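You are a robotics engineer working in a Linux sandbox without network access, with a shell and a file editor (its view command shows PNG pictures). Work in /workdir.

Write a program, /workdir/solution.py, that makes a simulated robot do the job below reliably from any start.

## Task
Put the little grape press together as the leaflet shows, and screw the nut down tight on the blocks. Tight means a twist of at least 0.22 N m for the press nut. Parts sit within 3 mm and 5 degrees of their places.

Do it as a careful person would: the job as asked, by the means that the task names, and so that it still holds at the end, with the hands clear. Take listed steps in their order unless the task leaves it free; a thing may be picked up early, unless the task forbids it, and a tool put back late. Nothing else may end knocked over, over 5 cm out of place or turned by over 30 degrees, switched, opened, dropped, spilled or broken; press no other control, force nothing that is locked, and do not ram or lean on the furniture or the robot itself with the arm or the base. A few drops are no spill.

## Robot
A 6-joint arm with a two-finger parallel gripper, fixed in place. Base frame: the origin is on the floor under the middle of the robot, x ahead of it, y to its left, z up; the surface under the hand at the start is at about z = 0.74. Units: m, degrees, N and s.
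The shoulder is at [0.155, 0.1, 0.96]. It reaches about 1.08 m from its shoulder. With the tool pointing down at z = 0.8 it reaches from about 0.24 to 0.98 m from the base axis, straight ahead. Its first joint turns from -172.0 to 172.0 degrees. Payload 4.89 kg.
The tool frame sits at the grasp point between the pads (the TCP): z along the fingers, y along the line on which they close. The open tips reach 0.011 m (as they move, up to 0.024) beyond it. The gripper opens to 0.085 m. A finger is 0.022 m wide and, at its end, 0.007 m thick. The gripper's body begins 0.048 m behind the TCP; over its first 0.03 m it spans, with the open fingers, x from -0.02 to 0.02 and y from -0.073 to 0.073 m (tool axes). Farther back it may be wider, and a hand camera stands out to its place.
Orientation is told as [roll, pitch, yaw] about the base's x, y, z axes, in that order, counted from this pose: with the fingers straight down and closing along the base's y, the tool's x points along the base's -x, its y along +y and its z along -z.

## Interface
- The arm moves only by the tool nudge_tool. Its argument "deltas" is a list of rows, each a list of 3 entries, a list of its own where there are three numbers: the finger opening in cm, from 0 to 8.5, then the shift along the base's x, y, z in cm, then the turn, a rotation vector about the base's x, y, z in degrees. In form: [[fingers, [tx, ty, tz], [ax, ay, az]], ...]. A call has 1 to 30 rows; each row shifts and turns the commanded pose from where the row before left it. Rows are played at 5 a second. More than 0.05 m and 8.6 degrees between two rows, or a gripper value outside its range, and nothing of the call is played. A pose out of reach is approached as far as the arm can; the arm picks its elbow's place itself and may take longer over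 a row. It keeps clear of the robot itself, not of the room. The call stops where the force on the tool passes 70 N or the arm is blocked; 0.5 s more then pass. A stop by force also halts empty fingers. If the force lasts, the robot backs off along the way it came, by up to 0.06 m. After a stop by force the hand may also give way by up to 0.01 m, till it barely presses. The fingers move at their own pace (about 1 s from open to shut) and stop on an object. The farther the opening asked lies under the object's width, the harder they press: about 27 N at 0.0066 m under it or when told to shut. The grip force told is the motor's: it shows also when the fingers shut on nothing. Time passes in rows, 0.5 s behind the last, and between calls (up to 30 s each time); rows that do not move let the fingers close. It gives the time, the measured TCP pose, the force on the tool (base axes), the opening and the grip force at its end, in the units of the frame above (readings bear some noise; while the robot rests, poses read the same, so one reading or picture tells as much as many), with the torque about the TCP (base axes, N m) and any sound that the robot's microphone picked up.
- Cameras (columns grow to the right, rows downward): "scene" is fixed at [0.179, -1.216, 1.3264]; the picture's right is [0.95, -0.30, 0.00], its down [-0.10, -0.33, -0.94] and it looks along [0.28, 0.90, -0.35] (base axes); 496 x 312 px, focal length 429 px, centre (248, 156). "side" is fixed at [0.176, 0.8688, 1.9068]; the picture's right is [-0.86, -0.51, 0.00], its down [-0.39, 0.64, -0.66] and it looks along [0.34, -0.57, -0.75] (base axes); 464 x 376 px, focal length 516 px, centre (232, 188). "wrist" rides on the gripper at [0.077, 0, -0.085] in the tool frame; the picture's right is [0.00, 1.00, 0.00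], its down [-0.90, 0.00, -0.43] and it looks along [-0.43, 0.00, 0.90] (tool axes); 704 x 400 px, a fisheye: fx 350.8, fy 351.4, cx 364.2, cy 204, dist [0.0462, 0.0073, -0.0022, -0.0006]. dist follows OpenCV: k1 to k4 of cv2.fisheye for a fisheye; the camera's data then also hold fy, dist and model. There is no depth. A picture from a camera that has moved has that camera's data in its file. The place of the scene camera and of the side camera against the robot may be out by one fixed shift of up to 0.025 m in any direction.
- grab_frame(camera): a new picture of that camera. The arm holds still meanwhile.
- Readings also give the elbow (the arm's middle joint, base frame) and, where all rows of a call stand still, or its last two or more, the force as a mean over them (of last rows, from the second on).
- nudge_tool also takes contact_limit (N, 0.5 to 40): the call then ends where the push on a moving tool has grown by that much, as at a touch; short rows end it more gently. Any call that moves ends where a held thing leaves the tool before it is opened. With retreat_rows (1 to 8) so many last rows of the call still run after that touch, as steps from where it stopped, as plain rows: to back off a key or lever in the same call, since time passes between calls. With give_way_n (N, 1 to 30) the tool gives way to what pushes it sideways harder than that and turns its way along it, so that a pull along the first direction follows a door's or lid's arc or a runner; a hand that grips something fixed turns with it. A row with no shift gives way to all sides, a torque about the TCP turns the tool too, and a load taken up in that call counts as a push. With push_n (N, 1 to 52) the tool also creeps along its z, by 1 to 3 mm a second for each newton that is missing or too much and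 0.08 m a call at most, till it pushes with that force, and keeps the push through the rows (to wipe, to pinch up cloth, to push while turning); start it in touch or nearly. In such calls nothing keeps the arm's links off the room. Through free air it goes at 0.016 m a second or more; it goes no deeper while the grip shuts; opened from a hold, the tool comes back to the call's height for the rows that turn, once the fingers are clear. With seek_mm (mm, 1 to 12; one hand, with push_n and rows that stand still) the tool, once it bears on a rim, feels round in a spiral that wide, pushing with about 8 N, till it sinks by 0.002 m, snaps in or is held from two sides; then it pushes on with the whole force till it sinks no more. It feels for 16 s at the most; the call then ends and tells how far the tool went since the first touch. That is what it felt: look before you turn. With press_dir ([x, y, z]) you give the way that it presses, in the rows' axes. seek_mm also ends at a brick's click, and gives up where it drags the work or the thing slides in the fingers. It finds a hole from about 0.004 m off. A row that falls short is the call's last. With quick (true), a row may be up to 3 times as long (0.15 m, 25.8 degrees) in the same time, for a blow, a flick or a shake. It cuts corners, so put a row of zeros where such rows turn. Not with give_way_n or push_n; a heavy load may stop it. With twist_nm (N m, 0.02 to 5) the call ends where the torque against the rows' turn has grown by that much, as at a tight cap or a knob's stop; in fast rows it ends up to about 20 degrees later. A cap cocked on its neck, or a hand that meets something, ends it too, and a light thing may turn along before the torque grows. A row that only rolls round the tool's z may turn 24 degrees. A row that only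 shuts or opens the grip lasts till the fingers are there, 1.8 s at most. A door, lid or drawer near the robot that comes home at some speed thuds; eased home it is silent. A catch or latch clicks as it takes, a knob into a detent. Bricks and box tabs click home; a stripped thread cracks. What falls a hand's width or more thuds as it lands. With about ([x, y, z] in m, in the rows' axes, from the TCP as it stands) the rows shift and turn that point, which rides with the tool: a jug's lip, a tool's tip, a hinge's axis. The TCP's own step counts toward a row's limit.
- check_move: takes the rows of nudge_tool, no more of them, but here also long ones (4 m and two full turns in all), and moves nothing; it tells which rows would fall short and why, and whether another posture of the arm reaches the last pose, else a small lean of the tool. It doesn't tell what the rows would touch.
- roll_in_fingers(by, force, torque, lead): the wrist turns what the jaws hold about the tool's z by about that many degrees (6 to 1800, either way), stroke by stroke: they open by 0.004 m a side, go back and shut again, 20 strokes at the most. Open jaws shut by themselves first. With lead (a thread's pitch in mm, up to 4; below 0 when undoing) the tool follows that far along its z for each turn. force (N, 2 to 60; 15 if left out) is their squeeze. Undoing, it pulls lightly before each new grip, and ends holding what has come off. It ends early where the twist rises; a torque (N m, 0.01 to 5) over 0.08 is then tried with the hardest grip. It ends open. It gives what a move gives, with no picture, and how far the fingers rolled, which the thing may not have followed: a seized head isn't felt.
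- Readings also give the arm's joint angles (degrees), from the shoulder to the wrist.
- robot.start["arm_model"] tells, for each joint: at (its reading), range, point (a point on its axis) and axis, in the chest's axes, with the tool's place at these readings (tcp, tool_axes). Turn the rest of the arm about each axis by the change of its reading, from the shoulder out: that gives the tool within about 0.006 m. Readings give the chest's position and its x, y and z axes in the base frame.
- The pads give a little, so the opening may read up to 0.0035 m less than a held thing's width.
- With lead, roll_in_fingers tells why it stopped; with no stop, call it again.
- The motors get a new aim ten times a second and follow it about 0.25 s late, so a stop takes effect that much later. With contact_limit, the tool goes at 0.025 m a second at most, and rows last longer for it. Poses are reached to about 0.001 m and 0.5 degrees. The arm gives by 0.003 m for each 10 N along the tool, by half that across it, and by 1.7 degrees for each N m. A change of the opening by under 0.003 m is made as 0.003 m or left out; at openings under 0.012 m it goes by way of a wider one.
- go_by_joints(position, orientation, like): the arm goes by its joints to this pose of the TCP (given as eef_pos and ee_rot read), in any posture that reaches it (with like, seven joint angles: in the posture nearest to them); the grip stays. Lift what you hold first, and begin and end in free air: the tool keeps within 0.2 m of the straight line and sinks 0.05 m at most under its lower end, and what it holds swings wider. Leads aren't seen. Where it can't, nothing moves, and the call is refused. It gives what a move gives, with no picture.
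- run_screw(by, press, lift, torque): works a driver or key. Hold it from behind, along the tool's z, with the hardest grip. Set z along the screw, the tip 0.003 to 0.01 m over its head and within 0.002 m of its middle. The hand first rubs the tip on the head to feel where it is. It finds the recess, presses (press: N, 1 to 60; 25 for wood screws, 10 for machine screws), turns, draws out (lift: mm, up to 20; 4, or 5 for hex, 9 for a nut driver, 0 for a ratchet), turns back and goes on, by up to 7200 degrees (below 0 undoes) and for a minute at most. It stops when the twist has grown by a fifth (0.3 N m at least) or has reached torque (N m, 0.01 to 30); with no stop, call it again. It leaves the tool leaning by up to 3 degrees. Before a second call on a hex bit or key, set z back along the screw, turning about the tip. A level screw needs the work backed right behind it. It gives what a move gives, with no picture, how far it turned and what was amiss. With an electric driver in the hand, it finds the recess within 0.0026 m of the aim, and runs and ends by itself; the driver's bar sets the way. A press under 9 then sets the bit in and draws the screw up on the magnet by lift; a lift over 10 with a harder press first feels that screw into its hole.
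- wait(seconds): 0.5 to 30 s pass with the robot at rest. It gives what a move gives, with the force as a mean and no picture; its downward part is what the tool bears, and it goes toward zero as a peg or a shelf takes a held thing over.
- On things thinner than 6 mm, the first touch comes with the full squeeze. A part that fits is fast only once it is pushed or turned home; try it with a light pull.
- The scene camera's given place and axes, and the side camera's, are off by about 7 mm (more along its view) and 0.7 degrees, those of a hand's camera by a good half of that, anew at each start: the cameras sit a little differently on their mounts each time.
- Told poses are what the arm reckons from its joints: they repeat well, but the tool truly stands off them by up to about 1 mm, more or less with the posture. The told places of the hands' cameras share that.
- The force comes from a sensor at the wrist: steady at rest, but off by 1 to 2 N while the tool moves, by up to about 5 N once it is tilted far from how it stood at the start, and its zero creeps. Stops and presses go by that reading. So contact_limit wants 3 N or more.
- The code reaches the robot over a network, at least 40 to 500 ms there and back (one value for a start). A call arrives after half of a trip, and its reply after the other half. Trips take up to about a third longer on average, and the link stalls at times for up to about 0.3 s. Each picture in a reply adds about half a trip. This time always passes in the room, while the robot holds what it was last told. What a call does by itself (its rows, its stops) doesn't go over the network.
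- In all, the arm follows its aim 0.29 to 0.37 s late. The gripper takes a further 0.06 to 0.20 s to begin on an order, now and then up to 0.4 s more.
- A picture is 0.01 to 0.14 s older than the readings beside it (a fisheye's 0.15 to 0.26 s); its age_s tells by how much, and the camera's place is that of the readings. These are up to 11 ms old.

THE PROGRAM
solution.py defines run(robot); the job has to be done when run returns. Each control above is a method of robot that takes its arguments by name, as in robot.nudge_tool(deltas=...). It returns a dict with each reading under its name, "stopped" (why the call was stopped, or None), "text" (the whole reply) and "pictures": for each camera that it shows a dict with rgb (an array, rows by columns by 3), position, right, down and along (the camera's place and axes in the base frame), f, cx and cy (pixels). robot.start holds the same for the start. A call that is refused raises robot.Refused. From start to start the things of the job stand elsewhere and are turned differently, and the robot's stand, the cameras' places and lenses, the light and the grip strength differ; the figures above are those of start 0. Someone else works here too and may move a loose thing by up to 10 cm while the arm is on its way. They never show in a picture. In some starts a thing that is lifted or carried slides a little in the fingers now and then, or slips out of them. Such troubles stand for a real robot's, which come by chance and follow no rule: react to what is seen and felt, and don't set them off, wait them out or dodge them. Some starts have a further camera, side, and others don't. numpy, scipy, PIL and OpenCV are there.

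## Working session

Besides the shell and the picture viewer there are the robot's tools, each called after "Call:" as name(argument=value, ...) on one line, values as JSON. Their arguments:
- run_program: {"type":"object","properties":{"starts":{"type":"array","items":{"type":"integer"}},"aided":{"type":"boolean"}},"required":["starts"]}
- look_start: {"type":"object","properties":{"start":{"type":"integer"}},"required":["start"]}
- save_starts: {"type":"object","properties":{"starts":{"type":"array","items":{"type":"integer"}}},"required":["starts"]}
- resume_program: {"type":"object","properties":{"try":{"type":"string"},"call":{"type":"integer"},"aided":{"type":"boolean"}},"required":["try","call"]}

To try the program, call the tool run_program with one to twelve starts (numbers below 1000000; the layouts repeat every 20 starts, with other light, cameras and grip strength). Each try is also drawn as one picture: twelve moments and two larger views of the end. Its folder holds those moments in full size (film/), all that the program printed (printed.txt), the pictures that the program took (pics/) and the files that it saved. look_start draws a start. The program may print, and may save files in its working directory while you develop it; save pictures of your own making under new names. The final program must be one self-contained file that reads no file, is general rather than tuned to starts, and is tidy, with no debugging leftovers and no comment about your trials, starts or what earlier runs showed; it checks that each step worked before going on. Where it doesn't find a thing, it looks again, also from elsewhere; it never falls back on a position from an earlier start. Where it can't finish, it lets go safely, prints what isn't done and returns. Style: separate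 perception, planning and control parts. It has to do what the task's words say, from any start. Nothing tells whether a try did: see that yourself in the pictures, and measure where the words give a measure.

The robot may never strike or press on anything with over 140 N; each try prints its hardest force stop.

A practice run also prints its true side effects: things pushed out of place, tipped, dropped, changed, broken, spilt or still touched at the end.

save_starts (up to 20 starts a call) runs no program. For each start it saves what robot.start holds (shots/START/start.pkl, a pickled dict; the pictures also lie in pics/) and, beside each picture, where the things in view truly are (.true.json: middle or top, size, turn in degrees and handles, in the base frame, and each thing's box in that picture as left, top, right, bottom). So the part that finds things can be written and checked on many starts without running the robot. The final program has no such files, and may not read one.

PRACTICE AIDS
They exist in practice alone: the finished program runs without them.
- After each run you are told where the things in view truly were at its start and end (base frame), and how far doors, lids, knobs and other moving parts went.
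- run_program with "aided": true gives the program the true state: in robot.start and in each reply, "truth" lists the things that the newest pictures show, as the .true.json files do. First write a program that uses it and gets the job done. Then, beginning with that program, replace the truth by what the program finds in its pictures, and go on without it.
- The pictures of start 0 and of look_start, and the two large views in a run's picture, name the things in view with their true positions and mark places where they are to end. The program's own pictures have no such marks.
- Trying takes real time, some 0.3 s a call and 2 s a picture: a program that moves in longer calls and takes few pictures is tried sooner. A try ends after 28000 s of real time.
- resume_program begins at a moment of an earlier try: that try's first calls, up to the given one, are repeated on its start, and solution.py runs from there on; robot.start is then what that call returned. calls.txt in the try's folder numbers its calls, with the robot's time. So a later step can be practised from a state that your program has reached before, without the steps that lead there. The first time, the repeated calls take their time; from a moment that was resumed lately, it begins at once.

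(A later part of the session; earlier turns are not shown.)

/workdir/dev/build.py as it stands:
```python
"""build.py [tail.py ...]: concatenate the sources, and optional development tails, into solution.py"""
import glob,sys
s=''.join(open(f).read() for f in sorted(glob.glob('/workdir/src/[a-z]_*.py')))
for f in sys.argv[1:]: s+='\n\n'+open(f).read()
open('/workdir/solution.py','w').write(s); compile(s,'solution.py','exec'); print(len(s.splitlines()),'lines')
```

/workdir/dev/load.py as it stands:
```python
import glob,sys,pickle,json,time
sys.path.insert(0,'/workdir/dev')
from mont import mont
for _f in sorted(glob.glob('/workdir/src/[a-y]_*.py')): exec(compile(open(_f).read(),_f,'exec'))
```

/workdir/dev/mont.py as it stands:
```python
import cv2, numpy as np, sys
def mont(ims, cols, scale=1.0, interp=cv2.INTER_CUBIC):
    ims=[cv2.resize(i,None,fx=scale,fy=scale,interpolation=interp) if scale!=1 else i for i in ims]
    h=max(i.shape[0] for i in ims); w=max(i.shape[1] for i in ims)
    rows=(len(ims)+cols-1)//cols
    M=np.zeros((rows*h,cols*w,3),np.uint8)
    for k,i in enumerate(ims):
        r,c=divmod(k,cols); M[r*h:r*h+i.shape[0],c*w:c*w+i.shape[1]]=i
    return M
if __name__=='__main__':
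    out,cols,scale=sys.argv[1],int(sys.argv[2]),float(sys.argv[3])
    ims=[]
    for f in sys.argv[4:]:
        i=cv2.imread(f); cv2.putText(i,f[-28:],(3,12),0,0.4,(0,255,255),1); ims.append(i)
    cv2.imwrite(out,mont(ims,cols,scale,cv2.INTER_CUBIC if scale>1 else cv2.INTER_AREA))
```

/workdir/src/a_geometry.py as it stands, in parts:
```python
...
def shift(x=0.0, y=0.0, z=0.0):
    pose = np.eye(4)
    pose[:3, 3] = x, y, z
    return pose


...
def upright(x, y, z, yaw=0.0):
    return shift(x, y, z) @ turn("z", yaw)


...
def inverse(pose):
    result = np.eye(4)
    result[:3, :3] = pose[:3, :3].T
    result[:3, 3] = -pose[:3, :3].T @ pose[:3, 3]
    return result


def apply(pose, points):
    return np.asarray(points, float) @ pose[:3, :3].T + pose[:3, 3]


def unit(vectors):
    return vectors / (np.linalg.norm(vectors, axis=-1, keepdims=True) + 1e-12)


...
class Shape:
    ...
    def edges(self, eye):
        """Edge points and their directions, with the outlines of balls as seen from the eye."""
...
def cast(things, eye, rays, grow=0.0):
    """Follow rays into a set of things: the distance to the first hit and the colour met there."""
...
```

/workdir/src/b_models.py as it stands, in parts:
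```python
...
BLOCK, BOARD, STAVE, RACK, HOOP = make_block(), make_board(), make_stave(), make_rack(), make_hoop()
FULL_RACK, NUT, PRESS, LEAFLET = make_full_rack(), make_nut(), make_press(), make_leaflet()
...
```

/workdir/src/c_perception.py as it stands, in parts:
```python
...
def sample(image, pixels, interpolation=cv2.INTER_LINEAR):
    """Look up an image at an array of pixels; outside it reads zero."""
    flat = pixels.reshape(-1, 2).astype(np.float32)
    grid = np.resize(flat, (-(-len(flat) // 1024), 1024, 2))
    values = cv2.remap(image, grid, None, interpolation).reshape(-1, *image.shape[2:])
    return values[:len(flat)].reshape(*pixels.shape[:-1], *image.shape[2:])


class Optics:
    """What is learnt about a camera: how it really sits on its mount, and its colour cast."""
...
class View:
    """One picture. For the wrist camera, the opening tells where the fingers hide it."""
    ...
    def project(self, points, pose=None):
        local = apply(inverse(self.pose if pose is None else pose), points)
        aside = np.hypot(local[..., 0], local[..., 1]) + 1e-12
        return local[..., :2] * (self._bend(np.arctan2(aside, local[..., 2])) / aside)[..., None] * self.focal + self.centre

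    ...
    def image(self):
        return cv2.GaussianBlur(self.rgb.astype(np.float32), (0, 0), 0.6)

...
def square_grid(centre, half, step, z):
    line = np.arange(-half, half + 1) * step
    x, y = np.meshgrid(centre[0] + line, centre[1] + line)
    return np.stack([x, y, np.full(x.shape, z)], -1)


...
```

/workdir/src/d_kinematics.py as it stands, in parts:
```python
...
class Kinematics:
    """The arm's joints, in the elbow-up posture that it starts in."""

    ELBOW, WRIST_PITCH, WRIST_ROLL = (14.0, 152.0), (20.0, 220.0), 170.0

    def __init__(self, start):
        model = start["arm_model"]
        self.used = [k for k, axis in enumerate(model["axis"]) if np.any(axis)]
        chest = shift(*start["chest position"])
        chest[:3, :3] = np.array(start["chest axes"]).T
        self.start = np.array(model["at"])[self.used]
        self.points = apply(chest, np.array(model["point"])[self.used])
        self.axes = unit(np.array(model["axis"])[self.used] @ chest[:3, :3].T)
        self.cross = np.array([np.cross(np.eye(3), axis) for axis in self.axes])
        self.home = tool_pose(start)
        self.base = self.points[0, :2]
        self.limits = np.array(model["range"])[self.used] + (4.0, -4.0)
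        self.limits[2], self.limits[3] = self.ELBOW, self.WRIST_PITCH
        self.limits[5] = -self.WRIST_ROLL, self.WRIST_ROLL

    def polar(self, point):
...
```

View /workdir/runs/007_start17/film.png

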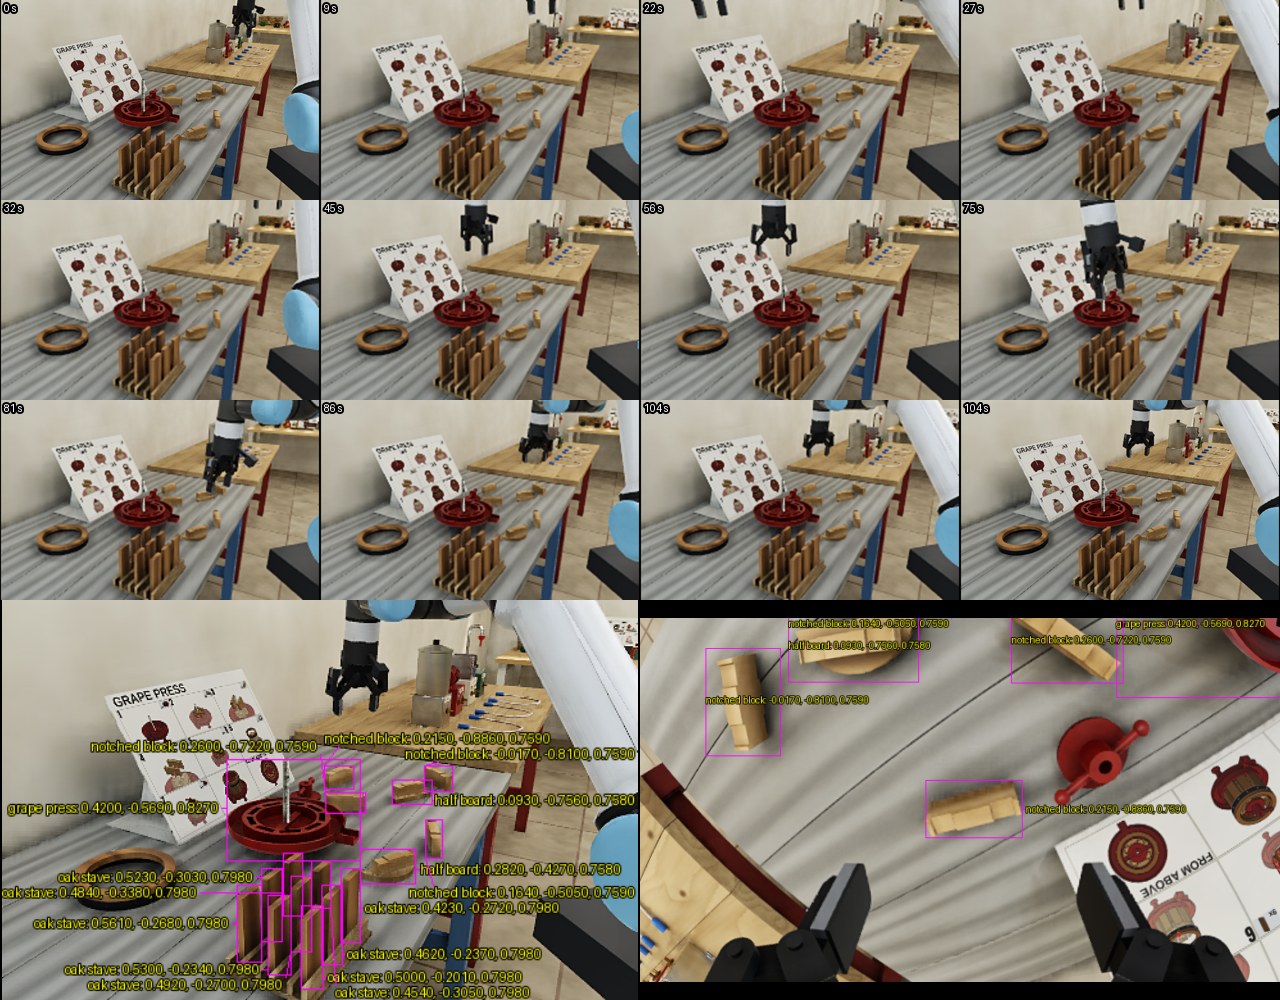

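```bash
cd /workdir; python3 - <<'E'
s=open('src/d_kinematics.py').read()
s=s.replace('''    ELBOW, WRIST_PITCH, WRIST_ROLL = (14.0, 152.0), (20.0, 220.0), 170.0
''','''    # Narrower than the joints' ranges, so that the arm keeps clear of itself and of its stand.
    LIMITS = np.array([(-109, 125), (-40, 100), (14, 152), (20, 220), (20, 160), (-170, 170)])
''')
s=s.replace('''        self.limits = np.array(model["range"])[self.used] + (4.0, -4.0)
        self.limits[2], self.limits[3] = self.ELBOW, self.WRIST_PITCH
        self.limits[5] = -self.WRIST_ROLL, self.WRIST_ROLL
''','')
s=s.replace('self.limits','self.LIMITS').replace('self.used','used')
open('src/d_kinematics.py','w').write(s)
E
python3 dev/build.py dev/t_gather.py
```

```text
792 lines
```

Call:
run_program(starts=[1,4,5,6,10,12,18], aided=true)

```text
start 1: the program ran to its end; ended at 104 s after 56 calls; force stops 0; side effects: none; picture: runs/009_start1/film.png
truly, at the start (base frame, m): grape press middle [0.485, 0.05, 0.827], turned 179.0 degrees; half board middle [0.723, -0.038, 0.758], turned -1.0 degrees; half board middle [0.484, -0.162, 0.758], turned -95.0 degrees; notched block middle [0.467, -0.29, 0.759], turned 76.0 degrees; notched block middle [0.74, 0.035, 0.759], turned -17.0 degrees; notched block middle [0.692, -0.349, 0.759], turned 152.0 degrees; notched block middle [0.602, -0.427, 0.759], turned -155.0 degrees; oak stave middle [0.43, 0.341, 0.798], turned -80.0 degrees; oak stave middle [0.439, 0.29, 0.798], turned -80.0 degrees; oak stave middle [0.448, 0.239, 0.798], turned -80.0 degrees; oak stave middle [0.474, 0.349, 0.798], turned -80.0 degrees; oak stave middle [0.483, 0.298, 0.798], turned -80.0 degrees; oak stave middle [0.492, 0.247,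 0.798], turned -80.0 degrees; oak stave middle [0.519, 0.357, 0.798], turned -80.0 degrees; oak stave middle [0.528, 0.306, 0.798], turned -80.0 degrees; oak stave middle [0.537, 0.255, 0.798], turned -80.0 degrees
truly, at the end (base frame, m): grape press middle [0.485, 0.05, 0.827], turned 179.0 degrees; half board middle [0.723, -0.038, 0.758], turned -1.0 degrees; half board middle [0.484, -0.162, 0.758], turned -95.0 degrees; notched block middle [0.467, -0.29, 0.759], turned 76.0 degrees; notched block middle [0.74, 0.035, 0.759], turned -17.0 degrees; notched block middle [0.692, -0.349, 0.759], turned 152.0 degrees; notched block middle [0.602, -0.427, 0.759], turned -155.0 degrees; oak stave middle [0.43, 0.341, 0.798], turned -80.0 degrees; oak stave middle [0.439, 0.29, 0.798], turned -80.0 degrees; oak stave middle [0.448, 0.239, 0.798], turned -80.0 degrees; oak stave middle [0.474, 0.349, 0.798], turned -80.0 degrees; oak stave middle [0.483, 0.298, 0.798], turned -80.0 degrees; oak stave middle [0.492, 0.247, 0.798], turned -80.0 degrees; oak stave middle [0.519, 0.357, 0.798], turned -80.0 degrees; oak stave middle [0.528, 0.306, 0.798], turned -80.0 degrees; oak stave middle [0.537, 0.255, 0.798], turned -80.0 degrees
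unreachable

start 4: the program ran to its end; ended at 108 s after 51 calls; force stops 0; side effects: none; picture: runs/009_start4/film.png
truly, at the start (base frame, m): grape press middle [0.433, -0.626, 0.827], turned 39.0 degrees; half board middle [0.177, -0.588, 0.758], turned 116.0 degrees; half board middle [0.032, -0.795, 0.758], turned -67.0 degrees; notched block middle [0.243, -0.72, 0.759], turned 140.0 degrees; notched block middle [0.057, -0.671, 0.759], turned 47.0 degrees; notched block middle [0.096, -0.717, 0.759], turned 25.0 degrees; notched block middle [0.105, -0.986, 0.759], turned 41.0 degrees; oak stave middle [0.539, -0.331, 0.798], turned -122.0 degrees; oak stave middle [0.511, -0.375, 0.798], turned -122.0 degrees; oak stave middle [0.483, -0.418, 0.798], turned -122.0 degrees; oak stave middle [0.577, -0.355, 0.798], turned -122.0 degrees; oak stave middle [0.549, -0.399, 0.798], turned -122.0 degrees; oak stave middle [0.521, -0.443, 0.798], turned -122.0 degrees; oak stave middle [0.615, -0.379, 0.798], turned -122.0 degrees; oak stave middle [0.587, -0.423, 0.798], turned -122.0 degrees; oak stave middle [0.559, -0.467, 0.798], turned -122.0 degrees
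truly, at the end (base frame, m): grape press middle [0.433, -0.626, 0.827], turned 39.0 degrees; half board middle [0.177, -0.588, 0.758], turned 116.0 degrees; half board middle [0.032, -0.795, 0.758], turned -67.0 degrees; notched block middle [0.243, -0.72, 0.759], turned 140.0 degrees; notched block middle [0.057, -0.671, 0.759], turned 47.0 degrees; notched block middle [0.096, -0.717, 0.759], turned 25.0 degrees; notched block middle [0.105, -0.986, 0.759], turned 41.0 degrees; oak stave middle [0.539, -0.331, 0.798], turned -122.0 degrees; oak stave middle [0.511, -0.375, 0.798], turned -122.0 degrees; oak stave middle [0.483, -0.418, 0.798], turned -122.0 degrees; oak stave middle [0.577, -0.355, 0.798], turned -122.0 degrees; oak stave middle [0.549, -0.399, 0.798], turned -122.0 degrees; oak stave middle [0.521, -0.443, 0.798], turned -122.0 degrees; oak stave middle [0.615, -0.379, 0.798], turned -122.0 degrees; oak stave middle [0.587, -0.423, 0.798], turned -122.0 degrees; oak stave middle [0.559, -0.467, 0.798], turned -122.0 degrees
unreachable
unreachable
unreachable

start 5: the program ran to its end; ended at 102 s after 56 calls; force stops 0; side effects: none; picture: runs/009_start5/film.png
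truly, at the start (base frame, m): grape press middle [0.558, 0.422, 0.827], turned -63.0 degrees; half board middle [0.668, 0.195, 0.758], turned -177.0 degrees; half board middle [0.744, 0.048, 0.758], turned 98.0 degrees; notched block middle [0.812, 0.139, 0.759], turned 1.0 degrees; notched block middle [0.769, 0.478, 0.759], turned -54.0 degrees; notched block middle [0.744, 0.339, 0.759], turned 30.0 degrees; notched block middle [0.993, 0.293, 0.759], turned -147.0 degrees; oak stave middle [0.283, 0.613, 0.798], turned -63.0 degrees; oak stave middle [0.307, 0.567, 0.798], turned -63.0 degrees; oak stave middle [0.331, 0.52, 0.798], turned -63.0 degrees; oak stave middle [0.323, 0.633, 0.798], turned -63.0 degrees; oak stave middle [0.347, 0.587, 0.798], turned -63.0 degrees; oak stave middle [0.371, 0.541, 0.798], turned -63.0 degrees; oak stave middle [0.363, 0.654, 0.798], turned -63.0 degrees; oak stave middle [0.387, 0.608, 0.798], turned -63.0 degrees; oak stave middle [0.411, 0.562, 0.798], turned -63.0 degrees
truly, at the end (base frame, m): grape press middle [0.558, 0.422, 0.827], turned -63.0 degrees; half board middle [0.668, 0.195, 0.758], turned -177.0 degrees; half board middle [0.744, 0.048, 0.758], turned 98.0 degrees; notched block middle [0.812, 0.139, 0.759], turned 1.0 degrees; notched block middle [0.769, 0.478, 0.759], turned -54.0 degrees; notched block middle [0.744, 0.339, 0.759], turned 30.0 degrees; notched block middle [0.993, 0.293, 0.759], turned -147.0 degrees; oak stave middle [0.283, 0.613, 0.798], turned -63.0 degrees; oak stave middle [0.307, 0.567, 0.798], turned -63.0 degrees; oak stave middle [0.331, 0.52, 0.798], turned -63.0 degrees; oak stave middle [0.323, 0.633, 0.798], turned -63.0 degrees; oak stave middle [0.347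, 0.587, 0.798], turned -63.0 degrees; oak stave middle [0.371, 0.541, 0.798], turned -63.0 degrees; oak stave middle [0.363, 0.654, 0.798], turned -63.0 degrees; oak stave middle [0.387, 0.608, 0.798], turned -63.0 degrees; oak stave middle [0.411, 0.562, 0.798], turned -63.0 degrees
unreachable

start 6: the program ran to its end; ended at 116 s after 56 calls; force stops 0; side effects: none; picture: runs/009_start6/film.png
truly, at the start (base frame, m): grape press middle [0.801, -0.075, 0.827], turned 94.0 degrees; half board middle [0.598, -0.085, 0.758], turned -35.0 degrees; half board middle [0.732, -0.294, 0.758], turned 16.0 degrees; notched block middle [0.583, -0.429, 0.759], turned -85.0 degrees; notched block middle [0.574, -0.316, 0.759], turned 117.0 degrees; notched block middle [0.679, -0.428, 0.759], turned -88.0 degrees; notched block middle [0.859, -0.273, 0.759], turned 36.0 degrees; oak stave middle [0.635, 0.246, 0.798], turned -90.0 degrees; oak stave middle [0.635, 0.194, 0.798], turned -90.0 degrees; oak stave middle [0.635, 0.142, 0.798], turned -90.0 degrees; oak stave middle [0.68, 0.246, 0.798], turned -90.0 degrees; oak stave middle [0.68, 0.194, 0.798], turned -90.0 degrees; oak stave middle [0.68, 0.142, 0.798], turned -90.0 degrees; oak stave middle [0.725, 0.245, 0.798], turned -90.0 degrees; oak stave middle [0.725, 0.193, 0.798], turned -90.0 degrees; oak stave middle [0.725, 0.142, 0.798], turned -90.0 degrees
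truly, at the end (base frame, m): grape press middle [0.801, -0.075, 0.827], turned 94.0 degrees; half board middle [0.598, -0.085, 0.758], turned -35.0 degrees; half board middle [0.732, -0.294, 0.758], turned 16.0 degrees; notched block middle [0.583, -0.429, 0.759], turned -85.0 degrees; notched block middle [0.574, -0.316, 0.759], turned 117.0 degrees; notched block middle [0.679, -0.428, 0.759], turned -88.0 degrees; notched block middle [0.859, -0.273, 0.759], turned 36.0 degrees; oak stave middle [0.635, 0.246, 0.798], turned -90.0 degrees; oak stave middle [0.635, 0.194, 0.798], turned -90.0 degrees; oak stave middle [0.635, 0.142, 0.798], turned -90.0 degrees; oak stave middle [0.68, 0.246, 0.798], turned -90.0 degrees; oak stave middle [0.68, 0.194, 0.798], turned -90.0 degrees; oak stave middle [0.68, 0.142, 0.798], turned -90.0 degrees; oak stave middle [0.725, 0.245, 0.798], turned -90.0 degrees; oak stave middle [0.725, 0.193, 0.798], turned -90.0 degrees; oak stave middle [0.725, 0.142, 0.798], turned -90.0 degrees
unreachable

start 10: the program ran to its end; ended at 109 s after 58 calls; force stops 0; side effects: none; picture: runs/009_start10/film.png
truly, at the start (base frame, m): grape press middle [0.649, 0.048, 0.827], turned 94.0 degrees; half board middle [0.601, -0.162, 0.758], turned 39.0 degrees; half board middle [0.532, -0.425, 0.758], turned 107.0 degrees; notched block middle [0.702, -0.185, 0.759], turned 90.0 degrees; notched block middle [0.658, -0.409, 0.759], turned -2.0 degrees; notched block middle [0.634, -0.327, 0.759], turned -177.0 degrees; notched block middle [0.776, -0.288, 0.759], turned -32.0 degrees; oak stave middle [0.58, 0.398, 0.798], turned -82.0 degrees; oak stave middle [0.588, 0.347, 0.798], turned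 -82.0 degrees; oak stave middle [0.595, 0.295, 0.798], turned -82.0 degrees; oak stave middle [0.625, 0.405, 0.798], turned -82.0 degrees; oak stave middle [0.632, 0.353, 0.798], turned -82.0 degrees; oak stave middle [0.64, 0.302, 0.798], turned -82.0 degrees; oak stave middle [0.669, 0.411, 0.798], turned -82.0 degrees; oak stave middle [0.677, 0.36, 0.798], turned -82.0 degrees; oak stave middle [0.685, 0.308, 0.798], turned -82.0 degrees
truly, at the end (base frame, m): grape press middle [0.649, 0.048, 0.827], turned 94.0 degrees; half board middle [0.601, -0.162, 0.758], turned 39.0 degrees; half board middle [0.532, -0.425, 0.758], turned 107.0 degrees; notched block middle [0.702, -0.185, 0.759], turned 90.0 degrees; notched block middle [0.658, -0.409, 0.759], turned -2.0 degrees; notched block middle [0.634, -0.327, 0.759], turned -177.0 degrees; notched block middle [0.776, -0.288, 0.759], turned -32.0 degrees; oak stave middle [0.58, 0.398, 0.798], turned -82.0 degrees; oak stave middle [0.588, 0.347, 0.798], turned -82.0 degrees; oak stave middle [0.595, 0.295, 0.798], turned -82.0 degrees; oak stave middle [0.625, 0.405, 0.798], turned -82.0 degrees; oak stave middle [0.632, 0.353, 0.798], turned -82.0 degrees; oak stave middle [0.64, 0.302, 0.798], turned -82.0 degrees; oak stave middle [0.669, 0.411, 0.798], turned -82.0 degrees; oak stave middle [0.677, 0.36, 0.798], turned -82.0 degrees; oak stave middle [0.685, 0.308, 0.798], turned -82.0 degrees

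start 12: the program ran to its end; ended at 112 s after 58 calls; force stops 0; side effects: none; picture: runs/009_start12/film.png
truly, at the start (base frame, m): grape press middle [0.504, 0.453, 0.827], turned -41.0 degrees; half board middle [0.706, 0.529, 0.758], turned 132.0 degrees; half board middle [0.599, 0.25, 0.758], turned -46.0 degrees; notched block middle [0.679, 0.314, 0.759], turned -132.0 degrees; notched block middle [0.713, 0.16, 0.759], turned 155.0 degrees; notched block middle [0.69, 0.093, 0.759], turned -63.0 degrees; notched block middle [0.721, 0.266, 0.759], turned 82.0 degrees; oak stave middle [0.209, 0.546, 0.798], turned -44.0 degrees; oak stave middle [0.246, 0.51, 0.798], turned -44.0 degrees; oak stave middle [0.283, 0.474, 0.798], turned -44.0 degrees; oak stave middle [0.24, 0.579, 0.798], turned -44.0 degrees; oak stave middle [0.277, 0.542, 0.798], turned -44.0 degrees; oak stave middle [0.315, 0.506, 0.798], turned -44.0 degrees; oak stave middle [0.271, 0.611, 0.798], turned -44.0 degrees; oak stave middle [0.308, 0.575, 0.798], turned -44.0 degrees; oak stave middle [0.346, 0.538, 0.798], turned -44.0 degrees
truly, at the end (base frame, m): grape press middle [0.504, 0.453, 0.827], turned -41.0 degrees; half board middle [0.706, 0.529, 0.758], turned 132.0 degrees; half board middle [0.599, 0.25, 0.758], turned -46.0 degrees; notched block middle [0.679, 0.314, 0.759], turned -132.0 degrees; notched block middle [0.713, 0.16, 0.759], turned 155.0 degrees; notched block middle [0.69, 0.093, 0.759], turned -63.0 degrees; notched block middle [0.721, 0.266, 0.759], turned 82.0 degrees; oak stave middle [0.209, 0.546, 0.798], turned -44.0 degrees; oak stave middle [0.246, 0.51, 0.798], turned -44.0 degrees; oak stave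 middle [0.283, 0.474, 0.798], turned -44.0 degrees; oak stave middle [0.24, 0.579, 0.798], turned -44.0 degrees; oak stave middle [0.277, 0.542, 0.798], turned -44.0 degrees; oak stave middle [0.315, 0.506, 0.798], turned -44.0 degrees; oak stave middle [0.271, 0.611, 0.798], turned -44.0 degrees; oak stave middle [0.308, 0.575, 0.798], turned -44.0 degrees; oak stave middle [0.346, 0.538, 0.798], turned -44.0 degrees

start 18: the program ran to its end; ended at 114 s after 58 calls; force stops 0; side effects: none; picture: runs/009_start18/film.png
truly, at the start (base frame, m): grape press middle [0.648, -0.071, 0.827], turned -87.0 degrees; half board middle [0.518, -0.332, 0.758], turned 162.0 degrees; half board middle [0.528, -0.481, 0.758], turned 90.0 degrees; notched block middle [0.598, -0.24, 0.759], turned -1.0 degrees; notched block middle [0.714, -0.289, 0.759], turned -3.0 degrees; notched block middle [0.816, -0.252, 0.759], turned 120.0 degrees; notched block middle [0.47, -0.217, 0.759], turned 6.0 degrees; oak stave middle [0.514, 0.225, 0.798], turned -90.0 degrees; oak stave middle [0.515, 0.173, 0.798], turned -90.0 degrees; oak stave middle [0.515, 0.121, 0.798], turned -90.0 degrees; oak stave middle [0.559, 0.225, 0.798], turned -90.0 degrees; oak stave middle [0.56, 0.173, 0.798], turned -90.0 degrees; oak stave middle [0.56, 0.121, 0.798], turned -90.0 degrees; oak stave middle [0.604, 0.225, 0.798], turned -90.0 degrees; oak stave middle [0.605, 0.173, 0.798], turned -90.0 degrees; oak stave middle [0.605, 0.121, 0.798], turned -90.0 degrees
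truly, at the end (base frame, m): grape press middle [0.648, -0.071, 0.827], turned -87.0 degrees; half board middle [0.518, -0.332, 0.758], turned 162.0 degrees; half board middle [0.528, -0.481, 0.758], turned 90.0 degrees; notched block middle [0.598, -0.24, 0.759], turned -1.0 degrees; notched block middle [0.714, -0.289, 0.759], turned -3.0 degrees; notched block middle [0.816, -0.252, 0.759], turned 120.0 degrees; notched block middle [0.47, -0.217, 0.759], turned 6.0 degrees; oak stave middle [0.514, 0.225, 0.798], turned -90.0 degrees; oak stave middle [0.515, 0.173, 0.798], turned -90.0 degrees; oak stave middle [0.515, 0.121, 0.798], turned -90.0 degrees; oak stave middle [0.559, 0.225, 0.798], turned -90.0 degrees; oak stave middle [0.56, 0.173, 0.798], turned -90.0 degrees; oak stave middle [0.56, 0.121, 0.798], turned -90.0 degrees; oak stave middle [0.604, 0.225, 0.798], turned -90.0 degrees; oak stave middle [0.605, 0.173, 0.798], turned -90.0 degrees; oak stave middle [0.605, 0.121, 0.798], turned -90.0 degrees
```

```bash
cd /workdir; cat >> dev/load.py <<'E'
def gathered(i):
    f=glob.glob(f'/workdir/runs/00[79]_start{i}/gather.pkl')[0]; out,tr=pickle.load(open(f,'rb')); o=Optics(); V={}
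    for p in out:
        p['rgb']=cv2.imdecode(p['rgb'],1); V.setdefault(p['tag'],[]).append(View(p,o,p['opening']))
    T={}
    for t in tr:
        pose=upright(*t['centre'][:2],.74,t['yaw'])
        if t['name']=='grape press': T.setdefault(PRESS,[]).append(pose@shift(0,.013))
        if t['name']=='half board': T.setdefault(BOARD,[]).append(pose@shift(0,-.031))
        if t['name']=='notched block': T.setdefault(BLOCK,[]).append(pose)
        if t['name']=='oak stave': T.setdefault(STAVE,[]).append(pose@shift(0,0,.008))
    if i==17: V['press']=V['press'][1:]
    return V,T,o
GATH=(0,1,4,5,6,10,12,17,18)
def overlay(v,things,others=(),sc=1,col=(0,255,0),im=None):
    if im is None: im=cv2.resize(v.rgb[:,:,::-1],None,fx=sc,fy=sc,interpolation=cv2.INTER_CUBIC)
    for th in things:
        P=apply(th.pose,th.shape.edges(apply(inverse(th.pose),v.eye))[0]); d=np.linalg.norm(P-v.eye,axis=1)
        ok=cast(list(things)+list(others),v.eye,(P-v.eye)/d[:,None],-.0003)[0]>d
        for p in v.project(P[ok]):
            x,y=np.round((p+.5)*sc-.5).astype(int)
            if 0<=x<im.shape[1] and 0<=y<im.shape[0]:
                im[y,x]=col
                if sc>=2: im[y:y+2,x:x+2]=col
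    return im
E
python3 - <<'E'
exec(open('/workdir/dev/load.py').read())
ims=[]
for i in (0,4,6,12,17,18):
    V,T,o=gathered(i); c=T[PRESS][0][:3,3]; g=square_grid(c,150,.004,.74); acc=0;W=0
    for v in V['survey']:
        px=v.project(g); b=sample(v.image.min(2),px); cl=sample(v.clear,px); s=v.eye-g; w=cl*(unit(s)[...,2])**6
        med=np.median(b[(cl>.9)&(unit(s)[...,2]>.7)]); acc=acc+w*b/med; W=W+w
    m=acc/(W+1e-9); ims.append(cv2.applyColorMap(np.clip((m-.6)*255,0,255).astype(np.uint8),cv2.COLORMAP_JET))
cv2.imwrite('tmp/v.png',mont(ims,3,1.5))
E
```

```text
(no output)
```

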